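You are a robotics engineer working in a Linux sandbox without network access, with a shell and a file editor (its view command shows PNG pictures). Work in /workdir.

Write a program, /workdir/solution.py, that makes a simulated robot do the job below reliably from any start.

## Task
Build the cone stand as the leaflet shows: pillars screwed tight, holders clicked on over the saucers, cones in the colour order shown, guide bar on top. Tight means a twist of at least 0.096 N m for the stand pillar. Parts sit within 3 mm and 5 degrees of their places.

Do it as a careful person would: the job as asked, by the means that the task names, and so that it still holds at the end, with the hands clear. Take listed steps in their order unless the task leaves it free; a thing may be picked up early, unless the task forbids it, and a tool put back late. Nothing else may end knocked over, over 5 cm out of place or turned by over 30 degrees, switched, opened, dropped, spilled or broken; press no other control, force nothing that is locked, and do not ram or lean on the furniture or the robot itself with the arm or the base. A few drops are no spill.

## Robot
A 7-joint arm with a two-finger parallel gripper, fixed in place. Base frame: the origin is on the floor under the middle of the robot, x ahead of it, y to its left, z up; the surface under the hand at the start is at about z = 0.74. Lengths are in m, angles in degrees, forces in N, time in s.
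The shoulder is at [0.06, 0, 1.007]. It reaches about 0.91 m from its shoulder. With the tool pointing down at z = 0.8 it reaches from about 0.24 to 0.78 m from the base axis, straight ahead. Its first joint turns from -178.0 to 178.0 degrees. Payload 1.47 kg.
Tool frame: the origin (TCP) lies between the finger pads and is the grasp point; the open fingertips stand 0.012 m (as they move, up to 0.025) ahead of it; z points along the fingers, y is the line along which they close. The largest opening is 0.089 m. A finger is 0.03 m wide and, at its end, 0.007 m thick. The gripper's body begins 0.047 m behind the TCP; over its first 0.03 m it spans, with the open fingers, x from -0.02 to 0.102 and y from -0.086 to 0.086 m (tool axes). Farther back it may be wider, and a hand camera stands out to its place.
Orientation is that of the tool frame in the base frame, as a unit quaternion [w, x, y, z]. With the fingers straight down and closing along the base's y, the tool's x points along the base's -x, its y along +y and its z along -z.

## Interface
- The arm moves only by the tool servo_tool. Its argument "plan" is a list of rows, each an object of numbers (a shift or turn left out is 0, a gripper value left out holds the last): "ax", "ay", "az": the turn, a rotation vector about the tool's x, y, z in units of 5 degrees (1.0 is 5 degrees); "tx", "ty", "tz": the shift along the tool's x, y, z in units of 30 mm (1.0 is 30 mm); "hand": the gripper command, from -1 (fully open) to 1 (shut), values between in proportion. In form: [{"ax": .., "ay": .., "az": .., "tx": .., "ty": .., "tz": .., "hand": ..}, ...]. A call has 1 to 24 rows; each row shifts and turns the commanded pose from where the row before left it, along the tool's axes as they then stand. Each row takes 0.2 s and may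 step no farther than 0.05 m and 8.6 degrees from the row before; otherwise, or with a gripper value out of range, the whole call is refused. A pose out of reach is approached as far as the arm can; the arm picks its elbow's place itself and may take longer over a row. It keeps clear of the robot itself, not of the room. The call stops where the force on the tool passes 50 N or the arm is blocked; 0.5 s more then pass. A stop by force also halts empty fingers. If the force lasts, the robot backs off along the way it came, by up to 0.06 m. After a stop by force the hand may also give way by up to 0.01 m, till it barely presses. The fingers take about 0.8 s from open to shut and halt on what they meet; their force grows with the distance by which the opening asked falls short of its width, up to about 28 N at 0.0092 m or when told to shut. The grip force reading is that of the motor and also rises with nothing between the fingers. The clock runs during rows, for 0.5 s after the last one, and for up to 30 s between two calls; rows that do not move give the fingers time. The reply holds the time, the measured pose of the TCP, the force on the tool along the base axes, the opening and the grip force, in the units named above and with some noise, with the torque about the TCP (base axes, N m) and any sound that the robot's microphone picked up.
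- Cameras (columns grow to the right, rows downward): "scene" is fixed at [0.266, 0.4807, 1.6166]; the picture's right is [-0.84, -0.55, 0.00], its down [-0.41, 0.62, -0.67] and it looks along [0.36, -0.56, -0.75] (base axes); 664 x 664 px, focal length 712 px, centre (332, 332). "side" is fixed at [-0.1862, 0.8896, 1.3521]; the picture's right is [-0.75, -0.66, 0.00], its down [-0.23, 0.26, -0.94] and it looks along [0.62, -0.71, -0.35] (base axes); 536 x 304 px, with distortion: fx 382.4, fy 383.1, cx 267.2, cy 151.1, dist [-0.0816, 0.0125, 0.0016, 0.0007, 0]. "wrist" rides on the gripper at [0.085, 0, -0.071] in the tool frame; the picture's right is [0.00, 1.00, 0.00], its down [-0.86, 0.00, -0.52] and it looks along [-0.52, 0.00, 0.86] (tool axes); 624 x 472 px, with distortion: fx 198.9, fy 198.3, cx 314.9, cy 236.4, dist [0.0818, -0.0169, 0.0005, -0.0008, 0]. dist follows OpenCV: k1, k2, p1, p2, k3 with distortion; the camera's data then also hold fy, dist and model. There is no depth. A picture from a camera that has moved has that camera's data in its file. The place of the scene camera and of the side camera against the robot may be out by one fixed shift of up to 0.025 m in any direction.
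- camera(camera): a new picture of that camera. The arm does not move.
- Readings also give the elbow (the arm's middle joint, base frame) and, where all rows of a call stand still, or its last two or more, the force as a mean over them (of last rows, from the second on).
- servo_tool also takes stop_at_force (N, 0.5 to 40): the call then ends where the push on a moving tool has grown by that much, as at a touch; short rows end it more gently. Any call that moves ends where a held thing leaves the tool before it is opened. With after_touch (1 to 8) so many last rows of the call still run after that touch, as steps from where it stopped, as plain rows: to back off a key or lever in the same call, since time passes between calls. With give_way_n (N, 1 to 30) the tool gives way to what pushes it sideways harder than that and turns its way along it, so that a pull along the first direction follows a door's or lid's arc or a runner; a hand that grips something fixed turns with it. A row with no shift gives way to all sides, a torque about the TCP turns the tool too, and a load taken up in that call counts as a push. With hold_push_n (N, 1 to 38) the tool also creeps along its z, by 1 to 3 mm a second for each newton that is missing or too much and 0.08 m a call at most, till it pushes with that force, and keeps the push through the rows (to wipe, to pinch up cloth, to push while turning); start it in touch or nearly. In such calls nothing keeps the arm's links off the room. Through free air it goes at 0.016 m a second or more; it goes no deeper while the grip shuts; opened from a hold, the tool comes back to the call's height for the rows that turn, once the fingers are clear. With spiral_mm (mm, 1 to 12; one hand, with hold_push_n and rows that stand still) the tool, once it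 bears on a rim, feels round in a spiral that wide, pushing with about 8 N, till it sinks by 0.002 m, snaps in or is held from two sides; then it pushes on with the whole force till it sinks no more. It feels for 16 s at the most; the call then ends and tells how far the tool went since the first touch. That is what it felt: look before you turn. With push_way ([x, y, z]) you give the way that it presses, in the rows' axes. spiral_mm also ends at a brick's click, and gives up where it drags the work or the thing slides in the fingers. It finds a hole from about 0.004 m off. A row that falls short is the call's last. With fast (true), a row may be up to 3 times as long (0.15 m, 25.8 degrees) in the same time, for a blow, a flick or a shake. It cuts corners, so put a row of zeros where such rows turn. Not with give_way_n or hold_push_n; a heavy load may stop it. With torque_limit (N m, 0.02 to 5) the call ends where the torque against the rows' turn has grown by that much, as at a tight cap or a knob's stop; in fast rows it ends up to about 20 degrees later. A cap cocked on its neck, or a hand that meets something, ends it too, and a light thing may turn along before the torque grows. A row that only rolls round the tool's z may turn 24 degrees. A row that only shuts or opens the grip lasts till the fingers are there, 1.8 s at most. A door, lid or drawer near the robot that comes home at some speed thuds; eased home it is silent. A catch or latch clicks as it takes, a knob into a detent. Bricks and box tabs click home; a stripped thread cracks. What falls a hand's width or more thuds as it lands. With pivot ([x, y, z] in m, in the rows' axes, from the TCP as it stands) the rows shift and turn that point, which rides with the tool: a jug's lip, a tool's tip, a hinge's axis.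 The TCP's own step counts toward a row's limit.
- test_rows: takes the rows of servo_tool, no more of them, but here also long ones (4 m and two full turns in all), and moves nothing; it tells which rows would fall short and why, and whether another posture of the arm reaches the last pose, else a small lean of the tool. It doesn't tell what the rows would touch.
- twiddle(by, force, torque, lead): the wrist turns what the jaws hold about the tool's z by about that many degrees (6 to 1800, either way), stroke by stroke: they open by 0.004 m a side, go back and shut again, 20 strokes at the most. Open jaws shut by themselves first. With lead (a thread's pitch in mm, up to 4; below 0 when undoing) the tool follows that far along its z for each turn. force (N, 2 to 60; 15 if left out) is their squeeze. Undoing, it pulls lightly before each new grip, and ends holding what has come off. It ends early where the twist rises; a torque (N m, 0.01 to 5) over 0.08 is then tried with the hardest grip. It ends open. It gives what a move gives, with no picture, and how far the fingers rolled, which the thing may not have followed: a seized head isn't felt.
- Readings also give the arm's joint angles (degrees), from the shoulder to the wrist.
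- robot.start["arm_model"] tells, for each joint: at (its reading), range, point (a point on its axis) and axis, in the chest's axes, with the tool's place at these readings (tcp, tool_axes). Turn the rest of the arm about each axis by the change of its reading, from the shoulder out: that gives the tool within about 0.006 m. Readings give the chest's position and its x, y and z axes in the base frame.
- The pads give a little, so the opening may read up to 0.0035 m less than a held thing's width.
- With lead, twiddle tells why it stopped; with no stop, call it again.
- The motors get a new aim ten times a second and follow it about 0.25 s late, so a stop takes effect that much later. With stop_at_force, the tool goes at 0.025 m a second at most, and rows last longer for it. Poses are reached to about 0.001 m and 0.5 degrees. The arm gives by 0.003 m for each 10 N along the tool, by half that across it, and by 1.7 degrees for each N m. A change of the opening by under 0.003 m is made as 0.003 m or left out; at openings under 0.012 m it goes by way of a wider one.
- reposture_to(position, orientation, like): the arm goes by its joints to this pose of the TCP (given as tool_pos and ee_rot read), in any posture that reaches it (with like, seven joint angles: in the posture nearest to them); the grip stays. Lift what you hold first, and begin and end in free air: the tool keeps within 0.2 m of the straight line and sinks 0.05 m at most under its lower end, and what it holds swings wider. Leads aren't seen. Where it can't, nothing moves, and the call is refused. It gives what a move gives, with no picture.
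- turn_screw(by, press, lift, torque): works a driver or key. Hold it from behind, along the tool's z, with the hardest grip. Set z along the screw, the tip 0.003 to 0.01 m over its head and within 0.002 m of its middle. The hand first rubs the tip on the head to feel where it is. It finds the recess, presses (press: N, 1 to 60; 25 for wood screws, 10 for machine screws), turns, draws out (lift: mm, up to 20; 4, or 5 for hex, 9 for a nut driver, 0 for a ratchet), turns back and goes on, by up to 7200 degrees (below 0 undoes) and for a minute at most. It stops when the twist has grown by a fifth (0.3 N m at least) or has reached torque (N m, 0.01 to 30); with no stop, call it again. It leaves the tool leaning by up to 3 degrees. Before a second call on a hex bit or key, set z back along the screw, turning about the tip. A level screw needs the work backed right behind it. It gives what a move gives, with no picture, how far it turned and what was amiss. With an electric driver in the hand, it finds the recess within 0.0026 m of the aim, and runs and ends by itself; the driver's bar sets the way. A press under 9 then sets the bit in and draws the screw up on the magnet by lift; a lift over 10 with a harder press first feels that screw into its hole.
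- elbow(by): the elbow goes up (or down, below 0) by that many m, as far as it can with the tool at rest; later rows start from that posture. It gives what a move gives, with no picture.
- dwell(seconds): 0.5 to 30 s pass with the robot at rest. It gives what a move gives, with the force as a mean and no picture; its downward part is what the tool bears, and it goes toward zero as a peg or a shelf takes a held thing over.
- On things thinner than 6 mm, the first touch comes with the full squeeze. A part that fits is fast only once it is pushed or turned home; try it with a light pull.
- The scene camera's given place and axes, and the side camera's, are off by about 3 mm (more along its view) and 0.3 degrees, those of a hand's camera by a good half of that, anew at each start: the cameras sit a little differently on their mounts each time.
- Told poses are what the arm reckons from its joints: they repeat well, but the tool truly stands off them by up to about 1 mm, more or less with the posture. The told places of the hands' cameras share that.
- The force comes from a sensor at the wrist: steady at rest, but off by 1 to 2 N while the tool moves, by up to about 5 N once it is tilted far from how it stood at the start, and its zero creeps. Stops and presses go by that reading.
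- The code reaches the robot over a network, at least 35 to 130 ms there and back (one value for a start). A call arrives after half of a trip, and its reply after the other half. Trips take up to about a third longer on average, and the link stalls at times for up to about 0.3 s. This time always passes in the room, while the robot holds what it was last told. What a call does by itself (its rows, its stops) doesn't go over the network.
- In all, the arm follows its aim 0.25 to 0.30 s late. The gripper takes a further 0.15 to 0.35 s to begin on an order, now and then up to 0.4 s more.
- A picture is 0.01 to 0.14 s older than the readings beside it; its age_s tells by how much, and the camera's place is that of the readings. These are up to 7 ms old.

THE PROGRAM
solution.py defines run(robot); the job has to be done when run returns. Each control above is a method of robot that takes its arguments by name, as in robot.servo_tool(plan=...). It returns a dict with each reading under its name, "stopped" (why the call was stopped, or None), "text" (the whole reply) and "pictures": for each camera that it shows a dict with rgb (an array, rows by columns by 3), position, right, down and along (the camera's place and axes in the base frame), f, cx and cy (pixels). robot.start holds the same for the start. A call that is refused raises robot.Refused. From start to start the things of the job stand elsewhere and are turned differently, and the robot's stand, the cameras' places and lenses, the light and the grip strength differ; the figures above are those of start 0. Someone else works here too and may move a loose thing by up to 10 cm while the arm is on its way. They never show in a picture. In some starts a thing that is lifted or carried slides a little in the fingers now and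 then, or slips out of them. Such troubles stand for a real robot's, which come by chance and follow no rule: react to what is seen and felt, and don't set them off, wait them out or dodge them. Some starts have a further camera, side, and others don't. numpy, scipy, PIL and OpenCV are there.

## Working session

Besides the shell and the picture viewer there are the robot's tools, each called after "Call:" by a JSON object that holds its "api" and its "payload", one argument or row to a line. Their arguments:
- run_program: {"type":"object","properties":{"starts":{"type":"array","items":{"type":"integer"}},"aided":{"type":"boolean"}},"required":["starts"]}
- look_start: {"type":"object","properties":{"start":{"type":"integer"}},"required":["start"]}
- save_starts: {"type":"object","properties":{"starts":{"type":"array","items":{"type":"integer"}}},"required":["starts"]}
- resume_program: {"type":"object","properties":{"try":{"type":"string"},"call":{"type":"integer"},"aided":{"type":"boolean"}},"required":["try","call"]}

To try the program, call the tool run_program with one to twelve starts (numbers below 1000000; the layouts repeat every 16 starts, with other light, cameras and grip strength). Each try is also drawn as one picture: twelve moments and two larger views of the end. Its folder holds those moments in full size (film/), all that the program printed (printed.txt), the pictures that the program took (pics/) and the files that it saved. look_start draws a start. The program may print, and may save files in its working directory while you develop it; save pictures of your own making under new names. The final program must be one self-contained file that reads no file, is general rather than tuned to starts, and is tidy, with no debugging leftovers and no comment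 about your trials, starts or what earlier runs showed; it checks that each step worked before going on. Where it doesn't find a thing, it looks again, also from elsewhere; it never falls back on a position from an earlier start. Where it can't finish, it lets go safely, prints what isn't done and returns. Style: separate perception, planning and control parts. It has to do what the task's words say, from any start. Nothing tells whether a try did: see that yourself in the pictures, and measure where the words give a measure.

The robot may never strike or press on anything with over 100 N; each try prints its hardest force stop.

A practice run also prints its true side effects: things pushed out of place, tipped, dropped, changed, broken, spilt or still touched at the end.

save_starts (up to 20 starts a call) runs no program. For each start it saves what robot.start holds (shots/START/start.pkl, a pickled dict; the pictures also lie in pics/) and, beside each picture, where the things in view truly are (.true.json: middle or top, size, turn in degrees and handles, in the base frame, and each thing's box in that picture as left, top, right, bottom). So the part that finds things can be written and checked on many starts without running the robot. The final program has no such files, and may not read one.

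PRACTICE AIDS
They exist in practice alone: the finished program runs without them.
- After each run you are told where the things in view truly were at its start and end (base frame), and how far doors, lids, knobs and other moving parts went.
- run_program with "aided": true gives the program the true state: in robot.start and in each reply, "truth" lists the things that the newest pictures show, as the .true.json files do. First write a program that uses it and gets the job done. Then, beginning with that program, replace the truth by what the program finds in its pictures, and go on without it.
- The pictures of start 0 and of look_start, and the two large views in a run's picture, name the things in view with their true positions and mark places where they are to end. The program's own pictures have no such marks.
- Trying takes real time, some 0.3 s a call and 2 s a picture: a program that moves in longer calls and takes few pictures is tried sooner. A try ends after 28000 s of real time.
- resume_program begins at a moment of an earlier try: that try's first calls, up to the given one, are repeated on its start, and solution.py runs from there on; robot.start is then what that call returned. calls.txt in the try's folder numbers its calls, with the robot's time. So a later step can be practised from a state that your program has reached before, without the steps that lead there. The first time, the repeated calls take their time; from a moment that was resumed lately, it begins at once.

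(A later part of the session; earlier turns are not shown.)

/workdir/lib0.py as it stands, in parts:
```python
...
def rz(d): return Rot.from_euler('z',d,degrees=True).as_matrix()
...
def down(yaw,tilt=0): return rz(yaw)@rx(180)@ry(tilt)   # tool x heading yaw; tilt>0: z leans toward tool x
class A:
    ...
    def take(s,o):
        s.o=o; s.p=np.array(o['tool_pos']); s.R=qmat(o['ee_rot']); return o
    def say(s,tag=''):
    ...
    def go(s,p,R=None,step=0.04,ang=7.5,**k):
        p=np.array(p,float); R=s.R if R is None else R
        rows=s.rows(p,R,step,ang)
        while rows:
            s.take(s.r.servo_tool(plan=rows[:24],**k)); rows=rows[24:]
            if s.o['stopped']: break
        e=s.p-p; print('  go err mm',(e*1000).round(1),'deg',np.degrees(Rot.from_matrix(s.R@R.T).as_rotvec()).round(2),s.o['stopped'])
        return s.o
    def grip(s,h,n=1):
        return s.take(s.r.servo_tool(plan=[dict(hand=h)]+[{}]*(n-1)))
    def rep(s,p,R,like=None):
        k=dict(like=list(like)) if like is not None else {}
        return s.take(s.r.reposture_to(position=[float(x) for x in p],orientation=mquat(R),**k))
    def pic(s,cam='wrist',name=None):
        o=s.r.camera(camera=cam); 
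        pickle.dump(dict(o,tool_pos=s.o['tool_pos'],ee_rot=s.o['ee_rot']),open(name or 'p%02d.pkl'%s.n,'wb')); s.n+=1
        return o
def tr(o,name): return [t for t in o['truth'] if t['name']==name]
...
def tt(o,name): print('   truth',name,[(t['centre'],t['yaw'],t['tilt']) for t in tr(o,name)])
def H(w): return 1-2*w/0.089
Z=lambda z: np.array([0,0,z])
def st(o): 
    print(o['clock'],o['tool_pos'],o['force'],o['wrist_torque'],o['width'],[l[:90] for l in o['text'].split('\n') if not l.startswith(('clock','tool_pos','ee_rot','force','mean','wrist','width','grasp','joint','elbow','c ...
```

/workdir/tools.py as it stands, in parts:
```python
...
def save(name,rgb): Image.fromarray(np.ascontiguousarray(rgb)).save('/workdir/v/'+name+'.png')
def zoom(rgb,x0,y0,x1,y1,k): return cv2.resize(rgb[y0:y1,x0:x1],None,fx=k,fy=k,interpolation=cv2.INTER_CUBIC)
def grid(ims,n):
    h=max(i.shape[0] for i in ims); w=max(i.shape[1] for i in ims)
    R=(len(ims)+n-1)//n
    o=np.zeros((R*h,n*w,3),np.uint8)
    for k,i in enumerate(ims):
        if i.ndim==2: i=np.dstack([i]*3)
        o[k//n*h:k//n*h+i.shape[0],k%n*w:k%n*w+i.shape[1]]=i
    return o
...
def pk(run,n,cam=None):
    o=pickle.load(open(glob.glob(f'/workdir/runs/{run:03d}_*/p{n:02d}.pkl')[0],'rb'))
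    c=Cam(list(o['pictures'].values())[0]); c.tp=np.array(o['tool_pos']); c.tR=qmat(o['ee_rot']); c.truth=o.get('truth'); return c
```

Call:
{"api": "resume_program", "payload": {
  "try": "runs/011_start3",
  "call": 108,
  "aided": true
}}

```text
start 3: the program ran to its end; ended at 257 s after 10 calls; force stops 0; side effects: none; picture: runs/012_start3/film.png
truly, at the start (base frame, m): cone stand base middle [0.679, 0.025, 0.774], turned -94.0 degrees; cone saucer middle [0.519, 0.264, 0.755], turned -175.0 degrees; overlocker cone middle [0.83, 0.318, 0.763], turned 65.0 degrees; cone saucer middle [0.602, 0.25, 0.755], turned 87.0 degrees; overlocker cone middle [0.496, 0.404, 0.799], turned 131.0 degrees; cone saucer middle [0.697, 0.246, 0.755], turned 87.0 degrees; overlocker cone middle [0.647, 0.324, 0.799], turned -15.0 degrees; thread guide bar middle [0.617, -0.355, 0.761], turned 0.0 degrees; stand pillar middle [0.637, -0.285, 0.839], turned 90.0 degrees; stand pillar middle [0.717, -0.285, 0.839], turned 90.0 degrees; cone holder middle [0.7, -0.194, 0.764], turned -30.0 degrees; cone holder middle [0.54, -0.099, 0.755], turned -159.0 degrees; cone holder middle [0.63, -0.182, 0.764], turned 35.0 degrees
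truly, at the end (base frame, m): cone stand base middle [0.68, 0.026, 0.774], turned -94.0 degrees; cone saucer middle [0.519, 0.264, 0.755], turned -175.0 degrees; overlocker cone middle [0.83, 0.318, 0.763], turned 65.0 degrees; cone saucer middle [0.685, 0.026, 0.762], turned 133.0 degrees; overlocker cone middle [0.496, 0.404, 0.799], turned 131.0 degrees; cone saucer middle [0.697, 0.246, 0.755], turned 87.0 degrees; overlocker cone middle [0.647, 0.324, 0.799], turned -14.0 degrees; thread guide bar middle [0.617, -0.355, 0.761], turned 0.0 degrees; stand pillar middle [0.676, -0.102, 0.846], turned 95.0 degrees; stand pillar middle [0.717, -0.285, 0.839], turned 90.0 degrees; cone holder middle [0.698, -0.196, 0.764], turned -93.0 degrees; cone holder middle [0.685, 0.026, 0.805], turned 104.0 degrees; cone holder middle [0.631, -0.184, 0.764], turned -24.0 degrees; cone stand leaflet middle [0.862, 0.011, 0.873], turned -90.0 degrees; cone parts board middle [0.605, 0.3, 0.744], turned -93.0 degrees; pillar parts board middle [0.617, -0.28, 0.749], turned -90.0 degrees
  go err mm [0.8 0.1 0.4] deg [ 0.   -0.11 -0.11] None
  go err mm [ 0.5 -0.9 -0.9] deg [-0.2   0.25 -0.11] None
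 t 245.1 p [0.7205, 0.1591, 0.8591] F [-0.2, 0.0, 0.5] T [0.0, 0.06, 0.0] w 0.0 20.2 q [65.6, 63.1, -67.9, 115.5, -28.5, -34.1, 80.1] None
  go err mm [-0.2  0.7 -1.2] deg [ 0.34 -0.11  0.23] None
  go err mm [-0.9 -0.7  1.9] deg [-0.34  0.03 -0.1 ] None
 t 254.4 p [0.5591, 0.0243, 0.9019] F [-0.2, -0.1, 0.3] T [0.02, -0.02, 0.01] w 0.0 20.1 q [-24.6, 11.1, 28.9, 116.1, -6.9, 54.5, -162.0] None
  go err mm [-0.1  1.1 -0.6] deg [ 0.13  0.22 -0.1 ] None
 t 255.7 p [0.5199, 0.0261, 0.8294] F [-0.4, -0.3, -0.2] T [0.05, -0.05, 0.01] w 0.0 20.3 q [-24.7, 11.7, 28.2, 129.0, -8.1, 41.3, -160.8] None
  go err mm [-0.2 -0.2  0.3] deg [-0.02 -0.23 -0.1 ] None
 t 257.2 p [0.6198, 0.0248, 0.8003] F [-0.1, -0.2, 0.3] T [0.04, -0.01, 0.01] w 0.0 20.0 q [-21.0, 32.1, 26.3, 105.9, -19.1, 46.1, -154.8] None
```

```bash
cd /workdir; cat runs/012*/printed.txt | cut -c1-200; python3 -c "
from tools import *
a=np.vstack([zoom(pk(7,0).rgb,110,100,350,200,2.6),zoom(pk(7,1).rgb,0,220,240,320,2.6)])
save('a',grid([a,pk(12,0).rgb,pk(12,1).rgb,pk(12,2).rgb],2))
"
```

```text
  go err mm [0.8 0.1 0.4] deg [ 0.   -0.11 -0.11] None
  go err mm [ 0.5 -0.9 -0.9] deg [-0.2   0.25 -0.11] None
 t 245.1 p [0.7205, 0.1591, 0.8591] F [-0.2, 0.0, 0.5] T [0.0, 0.06, 0.0] w 0.0 20.2 q [65.6, 63.1, -67.9, 115.5, -28.5, -34.1, 80.1] None
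  go err mm [-0.2  0.7 -1.2] deg [ 0.34 -0.11  0.23] None
  go err mm [-0.9 -0.7  1.9] deg [-0.34  0.03 -0.1 ] None
 t 254.4 p [0.5591, 0.0243, 0.9019] F [-0.2, -0.1, 0.3] T [0.02, -0.02, 0.01] w 0.0 20.1 q [-24.6, 11.1, 28.9, 116.1, -6.9, 54.5, -162.0] None
  go err mm [-0.1  1.1 -0.6] deg [ 0.13  0.22 -0.1 ] None
 t 255.7 p [0.5199, 0.0261, 0.8294] F [-0.4, -0.3, -0.2] T [0.05, -0.05, 0.01] w 0.0 20.3 q [-24.7, 11.7, 28.2, 129.0, -8.1, 41.3, -160.8] None
  go err mm [-0.2 -0.2  0.3] deg [-0.02 -0.23 -0.1 ] None
 t 257.2 p [0.6198, 0.0248, 0.8003] F [-0.1, -0.2, 0.3] T [0.04, -0.01, 0.01] w 0.0 20.0 q [-21.0, 32.1, 26.3, 105.9, -19.1, 46.1, -154.8] None
```

View /workdir/v/a.png

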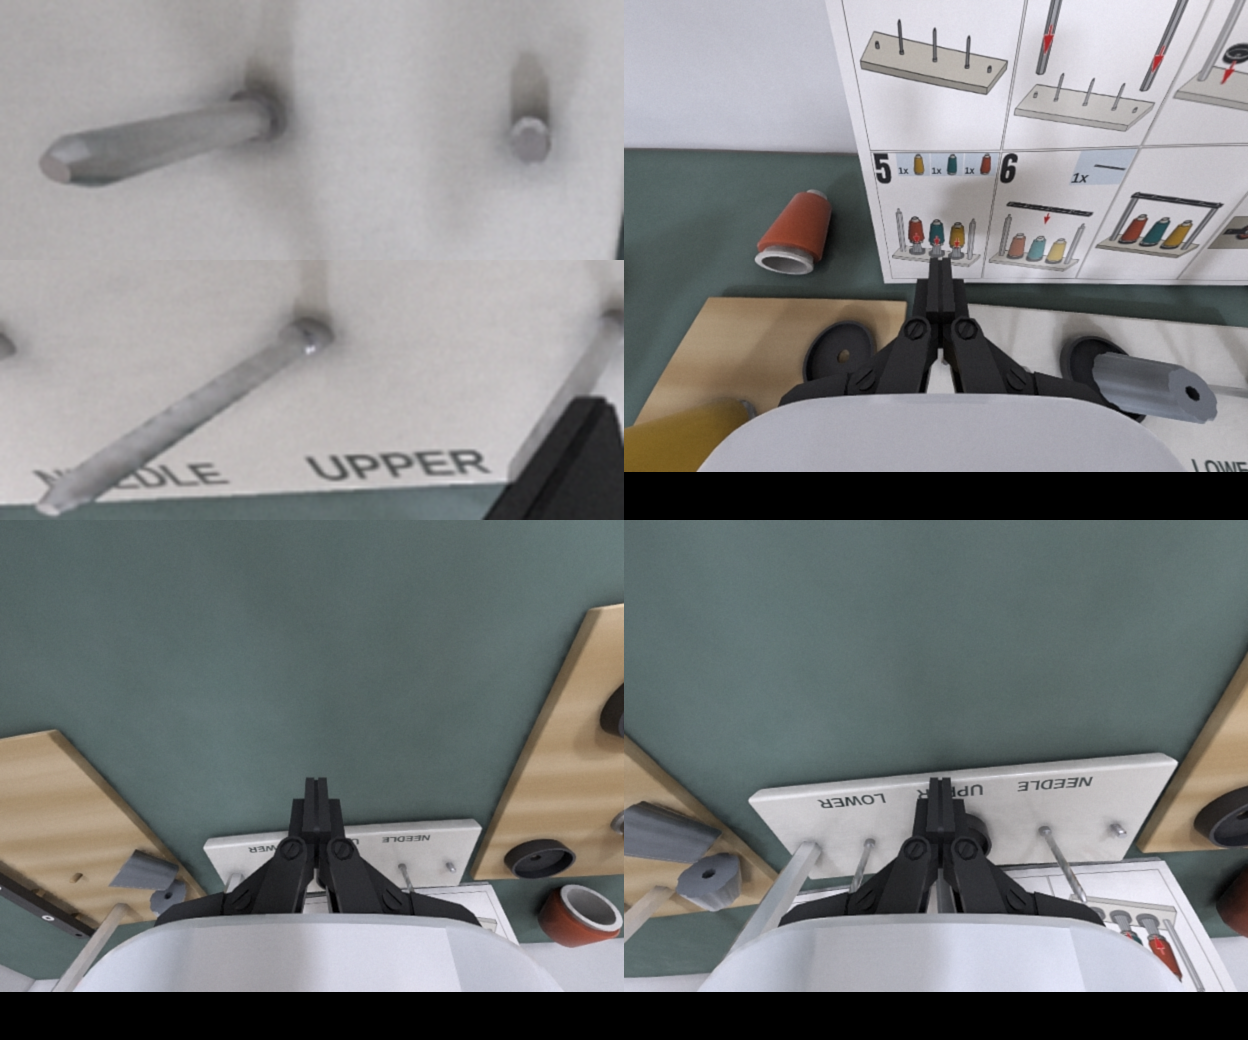

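```bash
cd /workdir; sed -n '82,94p' runs/011*/calls.txt | tr '\n' ';'; cat > solution.py <<'E'
import sys; sys.path.insert(0,'/workdir')
from lib0 import *
def run(robot):
    a=A(robot); a.take(robot.dwell(seconds=0.5))
    for f in (5,10,15,20,25,30,38):
        st(a.take(robot.servo_tool(plan=[{}]*15,hold_push_n=f,give_way_n=1))); print(a.o['ee_rot']); tt(a.pic(),'cone holder')
    a.go(a.p+Z(0.08)); tt(a.pic(),'cone holder'); a.pic('scene')
E
```

```text
82 209.7 s dwell;83 211.1 s servo_tool;84 211.2 s camera;85 212.3 s servo_tool;86 212.4 s camera;87 214.1 s servo_tool;88 215.1 s servo_tool;89 215.9 s servo_tool;90 218.2 s servo_tool;91 218.3 s camera;92 221.0 s servo_tool;93 221.1 s camera;94 223.8 s servo_tool;
```

Call:
{"api": "resume_program", "payload": {
  "try": "runs/011_start3",
  "call": 91,
  "aided": true
}}

```text
start 3: the program ran to its end; ended at 248 s after 18 calls; force stops 0; side effects: none; picture: runs/013_start3/film.png
truly, at the start (base frame, m): cone stand base middle [0.679, 0.025, 0.774], turned -94.0 degrees; cone saucer middle [0.519, 0.264, 0.755], turned -175.0 degrees; overlocker cone middle [0.83, 0.318, 0.763], turned 65.0 degrees; cone saucer middle [0.602, 0.25, 0.755], turned 87.0 degrees; overlocker cone middle [0.496, 0.404, 0.799], turned 131.0 degrees; cone saucer middle [0.697, 0.246, 0.755], turned 87.0 degrees; overlocker cone middle [0.647, 0.324, 0.799], turned -15.0 degrees; thread guide bar middle [0.617, -0.355, 0.761], turned 0.0 degrees; stand pillar middle [0.637, -0.285, 0.839], turned 90.0 degrees; stand pillar middle [0.717, -0.285, 0.839], turned 90.0 degrees; cone holder middle [0.7, -0.194, 0.764], turned -30.0 degrees; cone holder middle [0.54, -0.099, 0.755], turned -159.0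 degrees; cone holder middle [0.63, -0.182, 0.764], turned 35.0 degrees
truly, at the end (base frame, m): cone stand base middle [0.679, 0.026, 0.774], turned -94.0 degrees; cone saucer middle [0.519, 0.264, 0.755], turned -175.0 degrees; overlocker cone middle [0.83, 0.318, 0.763], turned 65.0 degrees; cone saucer middle [0.685, 0.026, 0.762], turned 133.0 degrees; overlocker cone middle [0.496, 0.404, 0.799], turned 131.0 degrees; cone saucer middle [0.697, 0.246, 0.755], turned 87.0 degrees; overlocker cone middle [0.647, 0.324, 0.799], turned -14.0 degrees; thread guide bar middle [0.617, -0.355, 0.761], turned 0.0 degrees; stand pillar middle [0.676, -0.102, 0.846], turned 95.0 degrees; stand pillar middle [0.717, -0.285, 0.839], turned 90.0 degrees; cone holder middle [0.698, -0.196, 0.764], turned -93.0 degrees; cone holder middle [0.684, 0.026, 0.785], turned 103.0 degrees; cone holder middle [0.631, -0.184, 0.764], turned -24.0 degrees; cone stand leaflet middle [0.862, 0.011, 0.873], turned -90.0 degrees; cone parts board middle [0.605, 0.3, 0.744], turned -93.0 degrees; pillar parts board middle [0.617, -0.28, 0.749], turned -90.0 degrees
223.1 [0.6838, 0.0256, 0.8628] [-1.3, -0.1, 5.5] [0.06, 0.05, 0.0] 0.0 []
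[-0.001, 1.0, 0.0, 0.003]
   truth cone holder [([0.698, -0.196, 0.764], -93.0, 96), ([0.685, 0.025, 0.813], 103.0, 1), ([0.631, -0.184, 0.764], -24.0, 96)]
226.9 [0.6838, 0.0256, 0.8615] [-0.8, -0.4, 10.1] [0.07, 0.03, 0.0] 0.0 []
[-0.003, 1.0, 0.0, -0.002]
   truth cone holder [([0.698, -0.196, 0.764], -93.0, 96), ([0.685, 0.025, 0.812], 103.0, 1), ([0.631, -0.184, 0.764], -24.0, 96)]
230.7 [0.6839, 0.026, 0.8547] [-0.4, -0.2, 15.4] [0.05, -0.04, -0.01] 0.0 []
[0.0, 1.0, -0.001, -0.003]
   truth cone holder [([0.698, -0.196, 0.764], -93.0, 96), ([0.685, 0.026, 0.805], 103.0, 0), ([0.631, -0.184, 0.764], -24.0, 96)]
234.4 [0.6836, 0.026, 0.8543] [-0.6, -0.5, 20.1] [0.03, -0.01, 0.0] 0.0 []
[0.0, 1.0, -0.001, 0.0]
   truth cone holder [([0.698, -0.196, 0.764], -93.0, 96), ([0.684, 0.026, 0.805], 103.0, 0), ([0.631, -0.184, 0.764], -24.0, 96)]
238.2 [0.6832, 0.0257, 0.8534] [1.0, -0.4, 24.5] [0.04, -0.1, 0.0] 0.0 []
[-0.002, 1.0, -0.001, 0.002]
   truth cone holder [([0.698, -0.196, 0.764], -93.0, 96), ([0.684, 0.026, 0.804], 103.0, 0), ([0.631, -0.184, 0.764], -24.0, 96)]
242.0 [0.6828, 0.0257, 0.8425] [7.6, 0.2, 14.4] [0.07, -0.34, 0.01] 0.0 []
[-0.002, 1.0, -0.001, 0.004]
   truth cone holder [([0.698, -0.196, 0.764], -93.0, 96), ([0.684, 0.026, 0.793], 103.0, 1), ([0.631, -0.184, 0.764], -24.0, 96)]
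245.8 [0.6834, 0.0259, 0.8341] [0.4, -0.6, 37.7] [0.04, -0.01, -0.01] 0.0 ['heard: snap']
[-0.001, 1.0, -0.002, 0.001]
   truth cone holder [([0.698, -0.196, 0.764], -93.0, 96), ([0.684, 0.026, 0.785], 103.0, 0), ([0.631, -0.184, 0.764], -24.0, 96)]
  go err mm [ -9.3  -0.9 -33.6] deg [-0.11  2.64  0.12] None
   truth cone holder [([0.698, -0.196, 0.764], -93.0, 96), ([0.684, 0.026, 0.785], 103.0, 0), ([0.631, -0.184, 0.764], -24.0, 96)]
```

```bash
cd /workdir
cat > solution.py <<'E'
import sys; sys.path.insert(0,'/workdir')
from lib0 import *
def run(robot):
    a=A(robot); a.take(robot.dwell(seconds=0.5))
    a.go(a.p+[0.0025,0.0008,0]); tt(a.pic(),'cone holder')
    for i in range(9):
        st(a.take(robot.servo_tool(plan=[dict(tz=0.05)]*4,stop_at_force=6,give_way_n=1))); tt(a.pic(),'cone holder')
        if a.o['stopped']: break
    for i in range(6):
        s=1 if i%2 else -1
        st(a.take(robot.servo_tool(plan=[dict(az=s*1.0)]*10,hold_push_n=5+2*i,give_way_n=1))); tt(a.pic(),'cone holder')
    a.grip(H(0.05)); tt(a.pic(),'cone holder')
E
```

```text
(no output)
```

Call:
{"api": "resume_program", "payload": {
  "try": "runs/009_start3",
  "call": 79,
  "aided": true
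}}

```text
start 3: the program ran to its end; ended at 235 s after 27 calls; force stops 0; side effects: none; picture: runs/014_start3/film.png
truly, at the start (base frame, m): cone stand base middle [0.679, 0.025, 0.774], turned -94.0 degrees; cone saucer middle [0.519, 0.264, 0.755], turned -175.0 degrees; overlocker cone middle [0.83, 0.318, 0.763], turned 65.0 degrees; cone saucer middle [0.602, 0.25, 0.755], turned 87.0 degrees; overlocker cone middle [0.496, 0.404, 0.799], turned 131.0 degrees; cone saucer middle [0.697, 0.246, 0.755], turned 87.0 degrees; overlocker cone middle [0.647, 0.324, 0.799], turned -15.0 degrees; thread guide bar middle [0.617, -0.355, 0.761], turned 0.0 degrees; stand pillar middle [0.637, -0.285, 0.839], turned 90.0 degrees; stand pillar middle [0.717, -0.285, 0.839], turned 90.0 degrees; cone holder middle [0.7, -0.194, 0.764], turned -30.0 degrees; cone holder middle [0.54, -0.099, 0.755], turned -159.0 degrees; cone holder middle [0.63, -0.182, 0.764], turned 35.0 degrees
truly, at the end (base frame, m): cone stand base middle [0.679, 0.026, 0.774], turned -94.0 degrees; cone saucer middle [0.519, 0.264, 0.755], turned -175.0 degrees; overlocker cone middle [0.83, 0.318, 0.763], turned 65.0 degrees; cone saucer middle [0.685, 0.026, 0.762], turned 133.0 degrees; overlocker cone middle [0.496, 0.404, 0.799], turned 131.0 degrees; cone saucer middle [0.697, 0.246, 0.755], turned 87.0 degrees; overlocker cone middle [0.647, 0.324, 0.799], turned -14.0 degrees; thread guide bar middle [0.617, -0.355, 0.761], turned 0.0 degrees; stand pillar middle [0.676, -0.102, 0.846], turned 95.0 degrees; stand pillar middle [0.717, -0.285, 0.839], turned 90.0 degrees; cone holder middle [0.698, -0.196, 0.764], turned -93.0 degrees; cone holder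 middle [0.684, 0.026, 0.805], turned 102.0 degrees; cone holder middle [0.631, -0.184, 0.764], turned -24.0 degrees; cone stand leaflet middle [0.862, 0.011, 0.873], turned -90.0 degrees; cone parts board middle [0.605, 0.3, 0.744], turned -93.0 degrees; pillar parts board middle [0.617, -0.28, 0.749], turned -90.0 degrees
6, 0.0261, 0.8566] [-0.2, -0.2, 0.1] [0.03, -0.01, 0.0] 0.0289 []
   truth cone holder [([0.698, -0.196, 0.764], -93.0, 96), ([0.685, 0.026, 0.832], 102.0, 1), ([0.631, -0.184, 0.764], -24.0, 96)]
211.2 [0.686, 0.026, 0.8509] [-0.1, -0.3, 0.2] [0.05, 0.01, -0.01] 0.0289 []
   truth cone holder [([0.698, -0.196, 0.764], -93.0, 96), ([0.685, 0.026, 0.826], 102.0, 1), ([0.631, -0.184, 0.764], -24.0, 96)]
212.8 [0.686, 0.0259, 0.8445] [-0.1, -0.1, 0.0] [0.02, 0.0, 0.0] 0.0289 []
   truth cone holder [([0.698, -0.196, 0.764], -93.0, 96), ([0.685, 0.025, 0.82], 102.0, 1), ([0.631, -0.184, 0.764], -24.0, 96)]
214.4 [0.686, 0.0259, 0.8394] [-0.7, -0.6, 1.1] [0.05, 0.04, 0.0] 0.0289 []
   truth cone holder [([0.698, -0.196, 0.764], -93.0, 96), ([0.685, 0.025, 0.814], 102.0, 1), ([0.631, -0.184, 0.764], -24.0, 96)]
216.1 [0.686, 0.0258, 0.8388] [-0.5, -0.2, 2.0] [0.02, 0.04, 0.0] 0.0289 ['stopped in row 4: the force on the tool changed by as much as was asked; the commanded pos']
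   truth cone holder [([0.698, -0.196, 0.764], -93.0, 96), ([0.685, 0.025, 0.814], 102.0, 1), ([0.631, -0.184, 0.764], -24.0, 96)]
218.9 [0.6856, 0.0267, 0.8381] [-1.4, 0.9, 5.1] [0.1, 0.06, -0.01] 0.0289 []
   truth cone holder [([0.698, -0.196, 0.764], -93.0, 96), ([0.685, 0.025, 0.813], 152.0, 1), ([0.631, -0.184, 0.764], -24.0, 96)]
221.7 [0.6859, 0.0258, 0.8374] [-1.4, -1.0, 7.6] [0.03, 0.09, 0.0] 0.0289 []
   truth cone holder [([0.698, -0.196, 0.764], -93.0, 96), ([0.685, 0.025, 0.812], 102.0, 1), ([0.631, -0.184, 0.764], -24.0, 96)]
224.4 [0.6853, 0.0264, 0.8367] [-1.2, 0.7, 8.8] [0.13, 0.07, -0.01] 0.0289 []
   truth cone holder [([0.698, -0.196, 0.764], -93.0, 96), ([0.685, 0.025, 0.812], 152.0, 1), ([0.631, -0.184, 0.764], -24.0, 96)]
227.3 [0.6856, 0.026, 0.8303] [-0.6, -0.5, 9.5] [0.0, 0.03, 0.02] 0.0289 []
   truth cone holder [([0.698, -0.196, 0.764], -93.0, 96), ([0.685, 0.026, 0.805], 102.0, 0), ([0.631, -0.184, 0.764], -24.0, 96)]
230.1 [0.6852, 0.0267, 0.8296] [-1.1, -0.3, 13.3] [0.02, 0.06, -0.03] 0.0289 []
   truth cone holder [([0.698, -0.196, 0.764], -93.0, 96), ([0.684, 0.026, 0.805], 152.0, 0), ([0.631, -0.184, 0.764], -24.0, 96)]
232.9 [0.6854, 0.0261, 0.8293] [-1.4, -0.7, 14.3] [0.01, 0.06, 0.03] 0.0289 []
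   truth cone holder [([0.698, -0.196, 0.764], -93.0, 96), ([0.684, 0.026, 0.804], 102.0, 0), ([0.631, -0.184, 0.764], -24.0, 96)]
   truth cone holder [([0.698, -0.196, 0.764], -93.0, 96), ([0.684, 0.026, 0.805], 102.0, 0), ([0.631, -0.184, 0.764], -24.0, 96)]
```

```bash
cd /workdir; cat runs/014*/printed.txt | cut -c1-250 | sed 's/(\[0.698, -0.196, 0.764\], -93.0, 96), //; s/, (\[0.631.*//'
```

```text
  go err mm [-0.3 -0.4  0. ] deg [0. 0. 0.] None
   truth cone holder [([0.685, 0.026, 0.838], 102.0, 1)
209.6 [0.686, 0.0261, 0.8566] [-0.2, -0.2, 0.1] [0.03, -0.01, 0.0] 0.0289 []
   truth cone holder [([0.685, 0.026, 0.832], 102.0, 1)
211.2 [0.686, 0.026, 0.8509] [-0.1, -0.3, 0.2] [0.05, 0.01, -0.01] 0.0289 []
   truth cone holder [([0.685, 0.026, 0.826], 102.0, 1)
212.8 [0.686, 0.0259, 0.8445] [-0.1, -0.1, 0.0] [0.02, 0.0, 0.0] 0.0289 []
   truth cone holder [([0.685, 0.025, 0.82], 102.0, 1)
214.4 [0.686, 0.0259, 0.8394] [-0.7, -0.6, 1.1] [0.05, 0.04, 0.0] 0.0289 []
   truth cone holder [([0.685, 0.025, 0.814], 102.0, 1)
216.1 [0.686, 0.0258, 0.8388] [-0.5, -0.2, 2.0] [0.02, 0.04, 0.0] 0.0289 ['stopped in row 4: the force on the tool changed by as much as was asked; the commanded pos']
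   truth cone holder [([0.685, 0.025, 0.814], 102.0, 1)
218.9 [0.6856, 0.0267, 0.8381] [-1.4, 0.9, 5.1] [0.1, 0.06, -0.01] 0.0289 []
   truth cone holder [([0.685, 0.025, 0.813], 152.0, 1)
221.7 [0.6859, 0.0258, 0.8374] [-1.4, -1.0, 7.6] [0.03, 0.09, 0.0] 0.0289 []
   truth cone holder [([0.685, 0.025, 0.812], 102.0, 1)
224.4 [0.6853, 0.0264, 0.8367] [-1.2, 0.7, 8.8] [0.13, 0.07, -0.01] 0.0289 []
   truth cone holder [([0.685, 0.025, 0.812], 152.0, 1)
227.3 [0.6856, 0.026, 0.8303] [-0.6, -0.5, 9.5] [0.0, 0.03, 0.02] 0.0289 []
   truth cone holder [([0.685, 0.026, 0.805], 102.0, 0)
230.1 [0.6852, 0.0267, 0.8296] [-1.1, -0.3, 13.3] [0.02, 0.06, -0.03] 0.0289 []
   truth cone holder [([0.684, 0.026, 0.805], 152.0, 0)
232.9 [0.6854, 0.0261, 0.8293] [-1.4, -0.7, 14.3] [0.01, 0.06, 0.03] 0.0289 []
   truth cone holder [([0.684, 0.026, 0.804], 102.0, 0)
   truth cone holder [([0.684, 0.026, 0.805], 102.0, 0)
```

```bash
cd /workdir; tail -2 runs/013*/calls.txt; cat > solution.py <<'E'
import sys; sys.path.insert(0,'/workdir')
from lib0 import *
def run(robot):
    a=A(robot); a.take(robot.dwell(seconds=0.5)); a.take(robot.servo_tool(plan=[dict(tz=-1.2)]*3)); a.grip(-1)
    a.go([0.6,0.05,1.0],down(0)); a.go([0.6,0.05,1.0],down(0))
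    a.go([0.56,0.22,0.95],down(50,0)); a.go([0.585,0.25,0.81],down(50,-0)); a.pic()
    a.go([0.56,0.22,0.95],down(0,0)); a.go([0.70,0.29,0.88],down(0,40)); a.pic()
    c=np.array([0.647,0.324,0]); sp=np.array([0.6842,0.026,0])
    a.grip(H(0.06)); a.go(c+Z(0.92),down(0)); a.pic(); a.go(c+Z(0.835),down(0),step=0.015); a.go(c+Z(0.835),down(0)); a.pic()
    st(a.grip(1)); tt(a.pic(),'overlocker cone')
    a.go(c+Z(0.92),down(0)); tt(a.pic(),'overlocker cone')
    a.go(sp+Z(0.92),down(0)); a.go(sp+Z(0.905),down(0)); tt(a.pic(),'overlocker cone')
    st(a.go(sp+Z(0.83),down(0),step=0.003,stop_at_force=4)); tt(a.pic(),'overlocker cone')
    st(a.take(robot.servo_tool(plan=[{}]*10,hold_push_n=8,give_way_n=1))); tt(a.pic(),'overlocker cone')
    a.grip(H(0.06)); a.go(a.p+Z(0.12)); tt(a.pic(),'overlocker cone'); a.pic('scene')
    a.go([0.6,-0.1,1.05],down(0)); a.go([0.56,-0.35,1.02],down(0)); a.pic()
    b=np.array([0.617,-0.355,0]); a.grip(H(0.04))
    a.go(b+[-0.06,0,0.95],down(0));a.go(b+[-0.06,0,0.85],down(0)); a.pic(); a.go(b+[-0.12,0,0.80],down(0)); a.pic()
E
```

```text
108 247.9 s camera
109 248.1 s camera
```

Call:
{"api": "resume_program", "payload": {
  "try": "runs/013_start3",
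  "call": 109,
  "aided": true
}}

```text
start 3: the program ran to its end; ended at 297 s after 41 calls; force stops 0; side effects: none; picture: runs/015_start3/film.png
truly, at the start (base frame, m): cone stand base middle [0.679, 0.025, 0.774], turned -94.0 degrees; cone saucer middle [0.519, 0.264, 0.755], turned -175.0 degrees; overlocker cone middle [0.83, 0.318, 0.763], turned 65.0 degrees; cone saucer middle [0.602, 0.25, 0.755], turned 87.0 degrees; overlocker cone middle [0.496, 0.404, 0.799], turned 131.0 degrees; cone saucer middle [0.697, 0.246, 0.755], turned 87.0 degrees; overlocker cone middle [0.647, 0.324, 0.799], turned -15.0 degrees; thread guide bar middle [0.617, -0.355, 0.761], turned 0.0 degrees; stand pillar middle [0.637, -0.285, 0.839], turned 90.0 degrees; stand pillar middle [0.717, -0.285, 0.839], turned 90.0 degrees; cone holder middle [0.7, -0.194, 0.764], turned -30.0 degrees; cone holder middle [0.54, -0.099, 0.755], turned -159.0 degrees; cone holder middle [0.63, -0.182, 0.764], turned 35.0 degrees
truly, at the end (base frame, m): cone stand base middle [0.679, 0.026, 0.774], turned -94.0 degrees; cone saucer middle [0.519, 0.264, 0.755], turned -175.0 degrees; overlocker cone middle [0.83, 0.318, 0.763], turned 65.0 degrees; cone saucer middle [0.685, 0.026, 0.762], turned 133.0 degrees; overlocker cone middle [0.496, 0.404, 0.799], turned 131.0 degrees; cone saucer middle [0.697, 0.246, 0.755], turned 87.0 degrees; overlocker cone middle [0.685, 0.025, 0.81], turned -15.0 degrees; thread guide bar middle [0.617, -0.355, 0.761], turned 0.0 degrees; stand pillar middle [0.676, -0.102, 0.846], turned 95.0 degrees; stand pillar middle [0.717, -0.285, 0.839], turned 90.0 degrees; cone holder middle [0.698, -0.196, 0.764],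 turned -93.0 degrees; cone holder middle [0.684, 0.026, 0.785], turned 103.0 degrees; cone holder middle [0.631, -0.184, 0.764], turned -24.0 degrees; pillar parts board middle [0.617, -0.28, 0.749], turned -90.0 degrees
  go err mm [0.5 0.3 0. ] deg [-0.11  0.11 -0.11] None
  go err mm [-0.4  0.3  0.1] deg [ 0.11 -0.34 -0.11] None
  go err mm [-0.3 -1.1  0.4] deg [-0.2   0.16  0.16] None
  go err mm [-0.5  0.8 -0.8] deg [ 0.1   0.05 -0.1 ] None
  go err mm [ 0.   0.1 -0.1] deg [ 0.11 -0.23 -0.11] None
  go err mm [ 0.4  0.2 -1. ] deg [ 0.04  0.23 -0.11] None
  go err mm [-0.4 -0.3  0.4] deg [0.23 0.   0.34] None
  go err mm [ 0.7 -0.7  0.4] deg [-0.46 -0.   -0.23] None
  go err mm [0.  0.3 0.3] deg [-0.11  0.34  0.34] None
271.5 [0.6465, 0.3245, 0.8346] [0.0, -0.1, 0.2] [0.04, 0.0, 0.01] 0.0445 []
   truth overlocker cone [([0.83, 0.318, 0.763], 65.0, 96), ([0.496, 0.404, 0.799], 131.0, 0), ([0.647, 0.324, 0.799], -14.0, 0)]
  go err mm [-0.2 -0.3  0.1] deg [ 0.    0.23 -0.34] None
   truth overlocker cone [([0.83, 0.318, 0.763], 65.0, 96), ([0.496, 0.404, 0.799], 131.0, 0), ([0.647, 0.323, 0.885], -15.0, 0)]
  go err mm [1.3 0.6 0.7] deg [ 0.23 -0.34  0.34] None
  go err mm [ 0.  -0.4 -0.1] deg [-0.11  0.11 -0.34] None
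   truth overlocker cone [([0.83, 0.318, 0.763], 65.0, 96), ([0.496, 0.404, 0.799], 131.0, 0), ([0.684, 0.025, 0.869], -15.0, 0)]
  go err mm [-0.4 -0.8 15.5] deg [-0.11 -0.   -0.34] stopped in row 21: the force on the tool changed by as much as was asked; the commanded pose now lies on the row's line, as far along as the tool got
281.6 [0.6838, 0.0252, 0.8455] [0.2, 0.0, 0.4] [0.02, -0.02, 0.01] 0.0445 ['stopped in row 21: the force on the tool changed by as much as was asked; the commanded po']
   truth overlocker cone [([0.83, 0.318, 0.763], 65.0, 96), ([0.496, 0.404, 0.799], 131.0, 0), ([0.683, 0.025, 0.81], -15.0, 0)]
284.4 [0.6847, 0.0254, 0.8455] [-0.2, -0.2, 7.2] [0.0, -0.06, 0.01] 0.0445 []
   truth overlocker cone [([0.83, 0.318, 0.763], 65.0, 96), ([0.496, 0.404, 0.799], 131.0, 0), ([0.685, 0.025, 0.81], -15.0, 0)]
  go err mm [-1.3 -0.2 -7. ] deg [ 0.11  0.34 -0.  ] None
   truth overlocker cone [([0.83, 0.318, 0.763], 65.0, 96), ([0.496, 0.404, 0.799], 131.0, 0), ([0.685, 0.025, 0.81], -15.0, 0)]
  go err mm [-0.2  0.5  1.1] deg [ 0.11  0.11 -0.23] None
  go err mm [ 0.3 -0.2  0.3] deg [ 0.    0.11 -0.  ] None
  go err mm [ 1.  -0.2 -0.1] deg [ 0.23 -0.11  0.11] None
  go err mm [-0.3 -0.2 -0.1] deg [-0.11 -0.23 -0.46] None
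  go err mm [-0.2  0.2  1.1] deg [0.   0.34 0.23] None
```

```bash
cd /workdir; grep -v 'go err' runs/015*/printed.txt | cut -c1-250 | sed 's/(\[0.83.*131.0, 0), //'; python3 -c "
from tools import *
c=pk(15,0); p=np.array([0.647,0.324,0.749]); d=p-c.o; d[2]=0; d/=np.linalg.norm(d)
ims=[c.rgb,pk(15,1).rgb,pk(15,4).rgb,pk(15,6).rgb,pk(15,9).rgb,pk(15,13).rgb]
save('a',grid(ims,2))
"
```

```text
271.5 [0.6465, 0.3245, 0.8346] [0.0, -0.1, 0.2] [0.04, 0.0, 0.01] 0.0445 []
   truth overlocker cone [([0.647, 0.324, 0.799], -14.0, 0)]
   truth overlocker cone [([0.647, 0.323, 0.885], -15.0, 0)]
   truth overlocker cone [([0.684, 0.025, 0.869], -15.0, 0)]
281.6 [0.6838, 0.0252, 0.8455] [0.2, 0.0, 0.4] [0.02, -0.02, 0.01] 0.0445 ['stopped in row 21: the force on the tool changed by as much as was asked; the commanded po']
   truth overlocker cone [([0.683, 0.025, 0.81], -15.0, 0)]
284.4 [0.6847, 0.0254, 0.8455] [-0.2, -0.2, 7.2] [0.0, -0.06, 0.01] 0.0445 []
   truth overlocker cone [([0.685, 0.025, 0.81], -15.0, 0)]
   truth overlocker cone [([0.685, 0.025, 0.81], -15.0, 0)]
```

View /workdir/v/a.png

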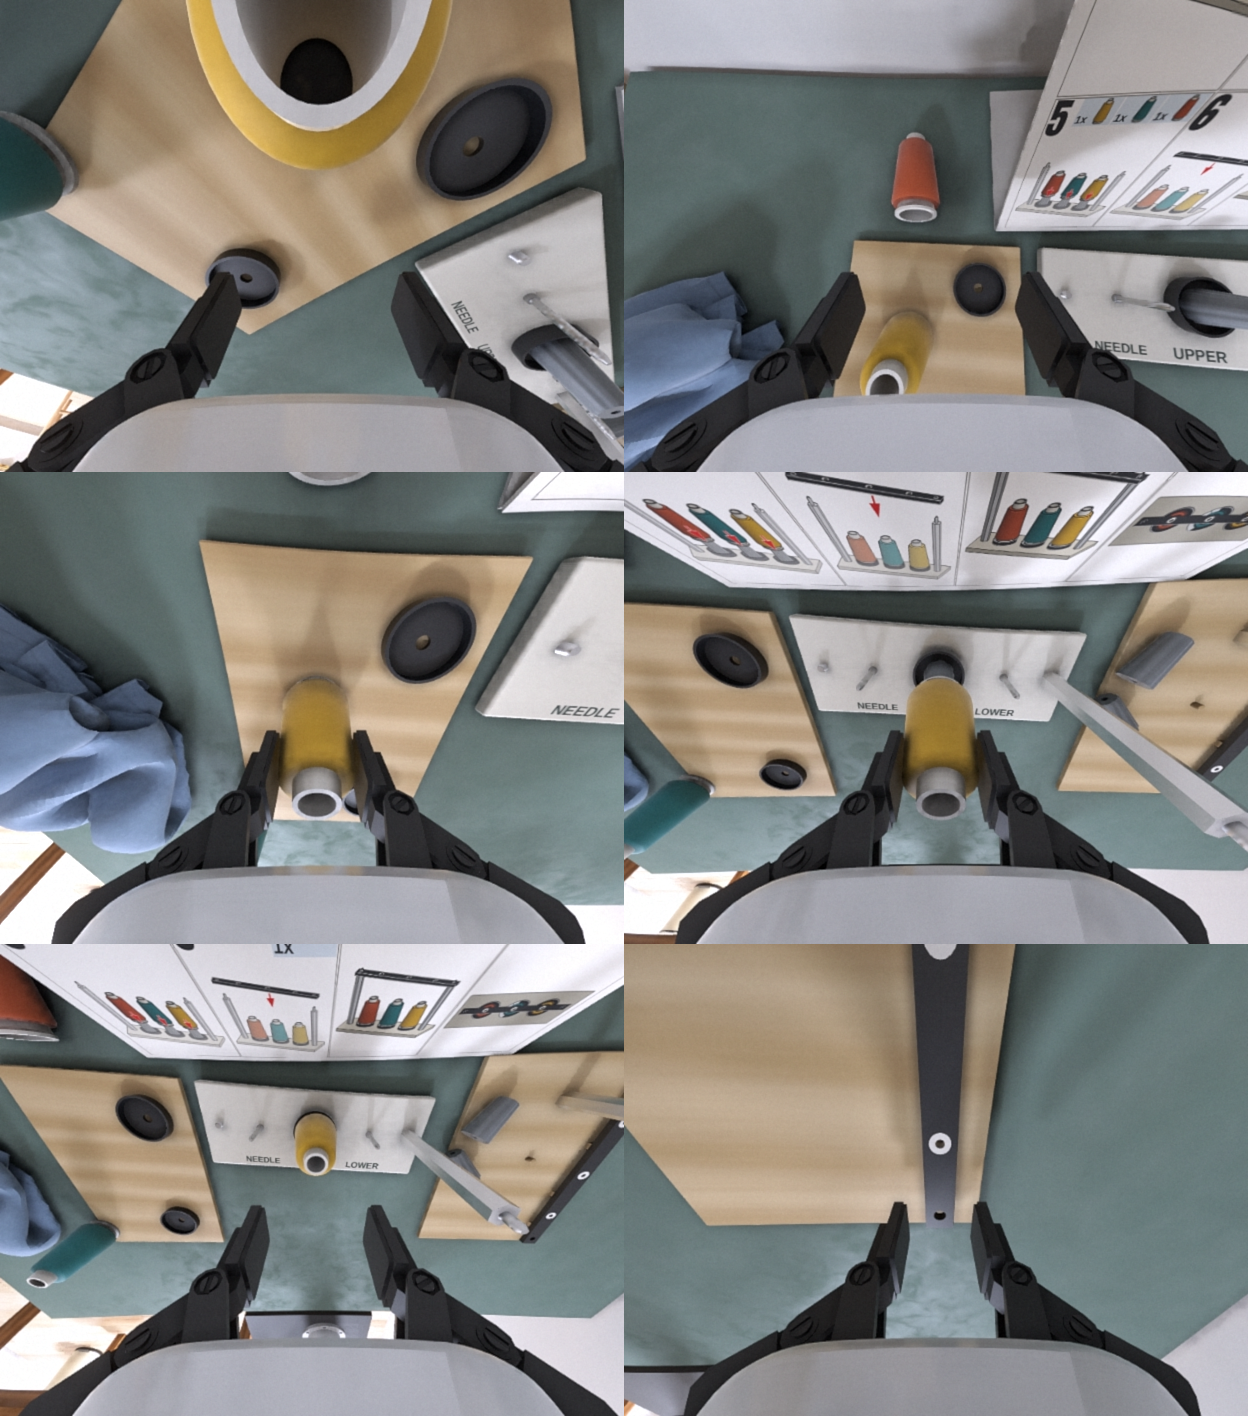

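```bash
cd /workdir
cat > solution.py <<'E'
import sys; sys.path.insert(0,'/workdir')
from lib0 import *
def run(robot):
    a=A(robot)
    def snap():
        o=robot.camera(camera='wrist')
        pickle.dump(dict(o,tool_pos=a.o['tool_pos'],ee_rot=a.o['ee_rot'],width=a.o['width']),open('p%02d.pkl'%a.n,'wb')); a.n+=1
    def pol(r,az,z): return np.array([0.06,0,z])+rz(az)@[r,0,0]
    a.rep(pol(0.40,-35,1.02),down(-35,25),like=[-35,-10,0,110,0,50,0]); snap()
    for r,az,l in ((0.40,0,25),(0.40,35,25),(0.66,35,18),(0.66,0,18),(0.66,-35,18)):
        a.go(pol(r,az,1.02 if r<0.5 else 1.0),down(az,l)); snap()
    b=np.array(tr(robot.start,'cone stand base')[0]['centre']); b[2]=1.0
    for h,l in ((-90,10),(0,10),(90,10)):
        a.go(b-rz(h)@[0.02,0,0],down(h,l)); snap()
    a.go([0.45,0,1.0],down(0,0)); a.grip(1); snap()
E
```

```text
(no output)
```

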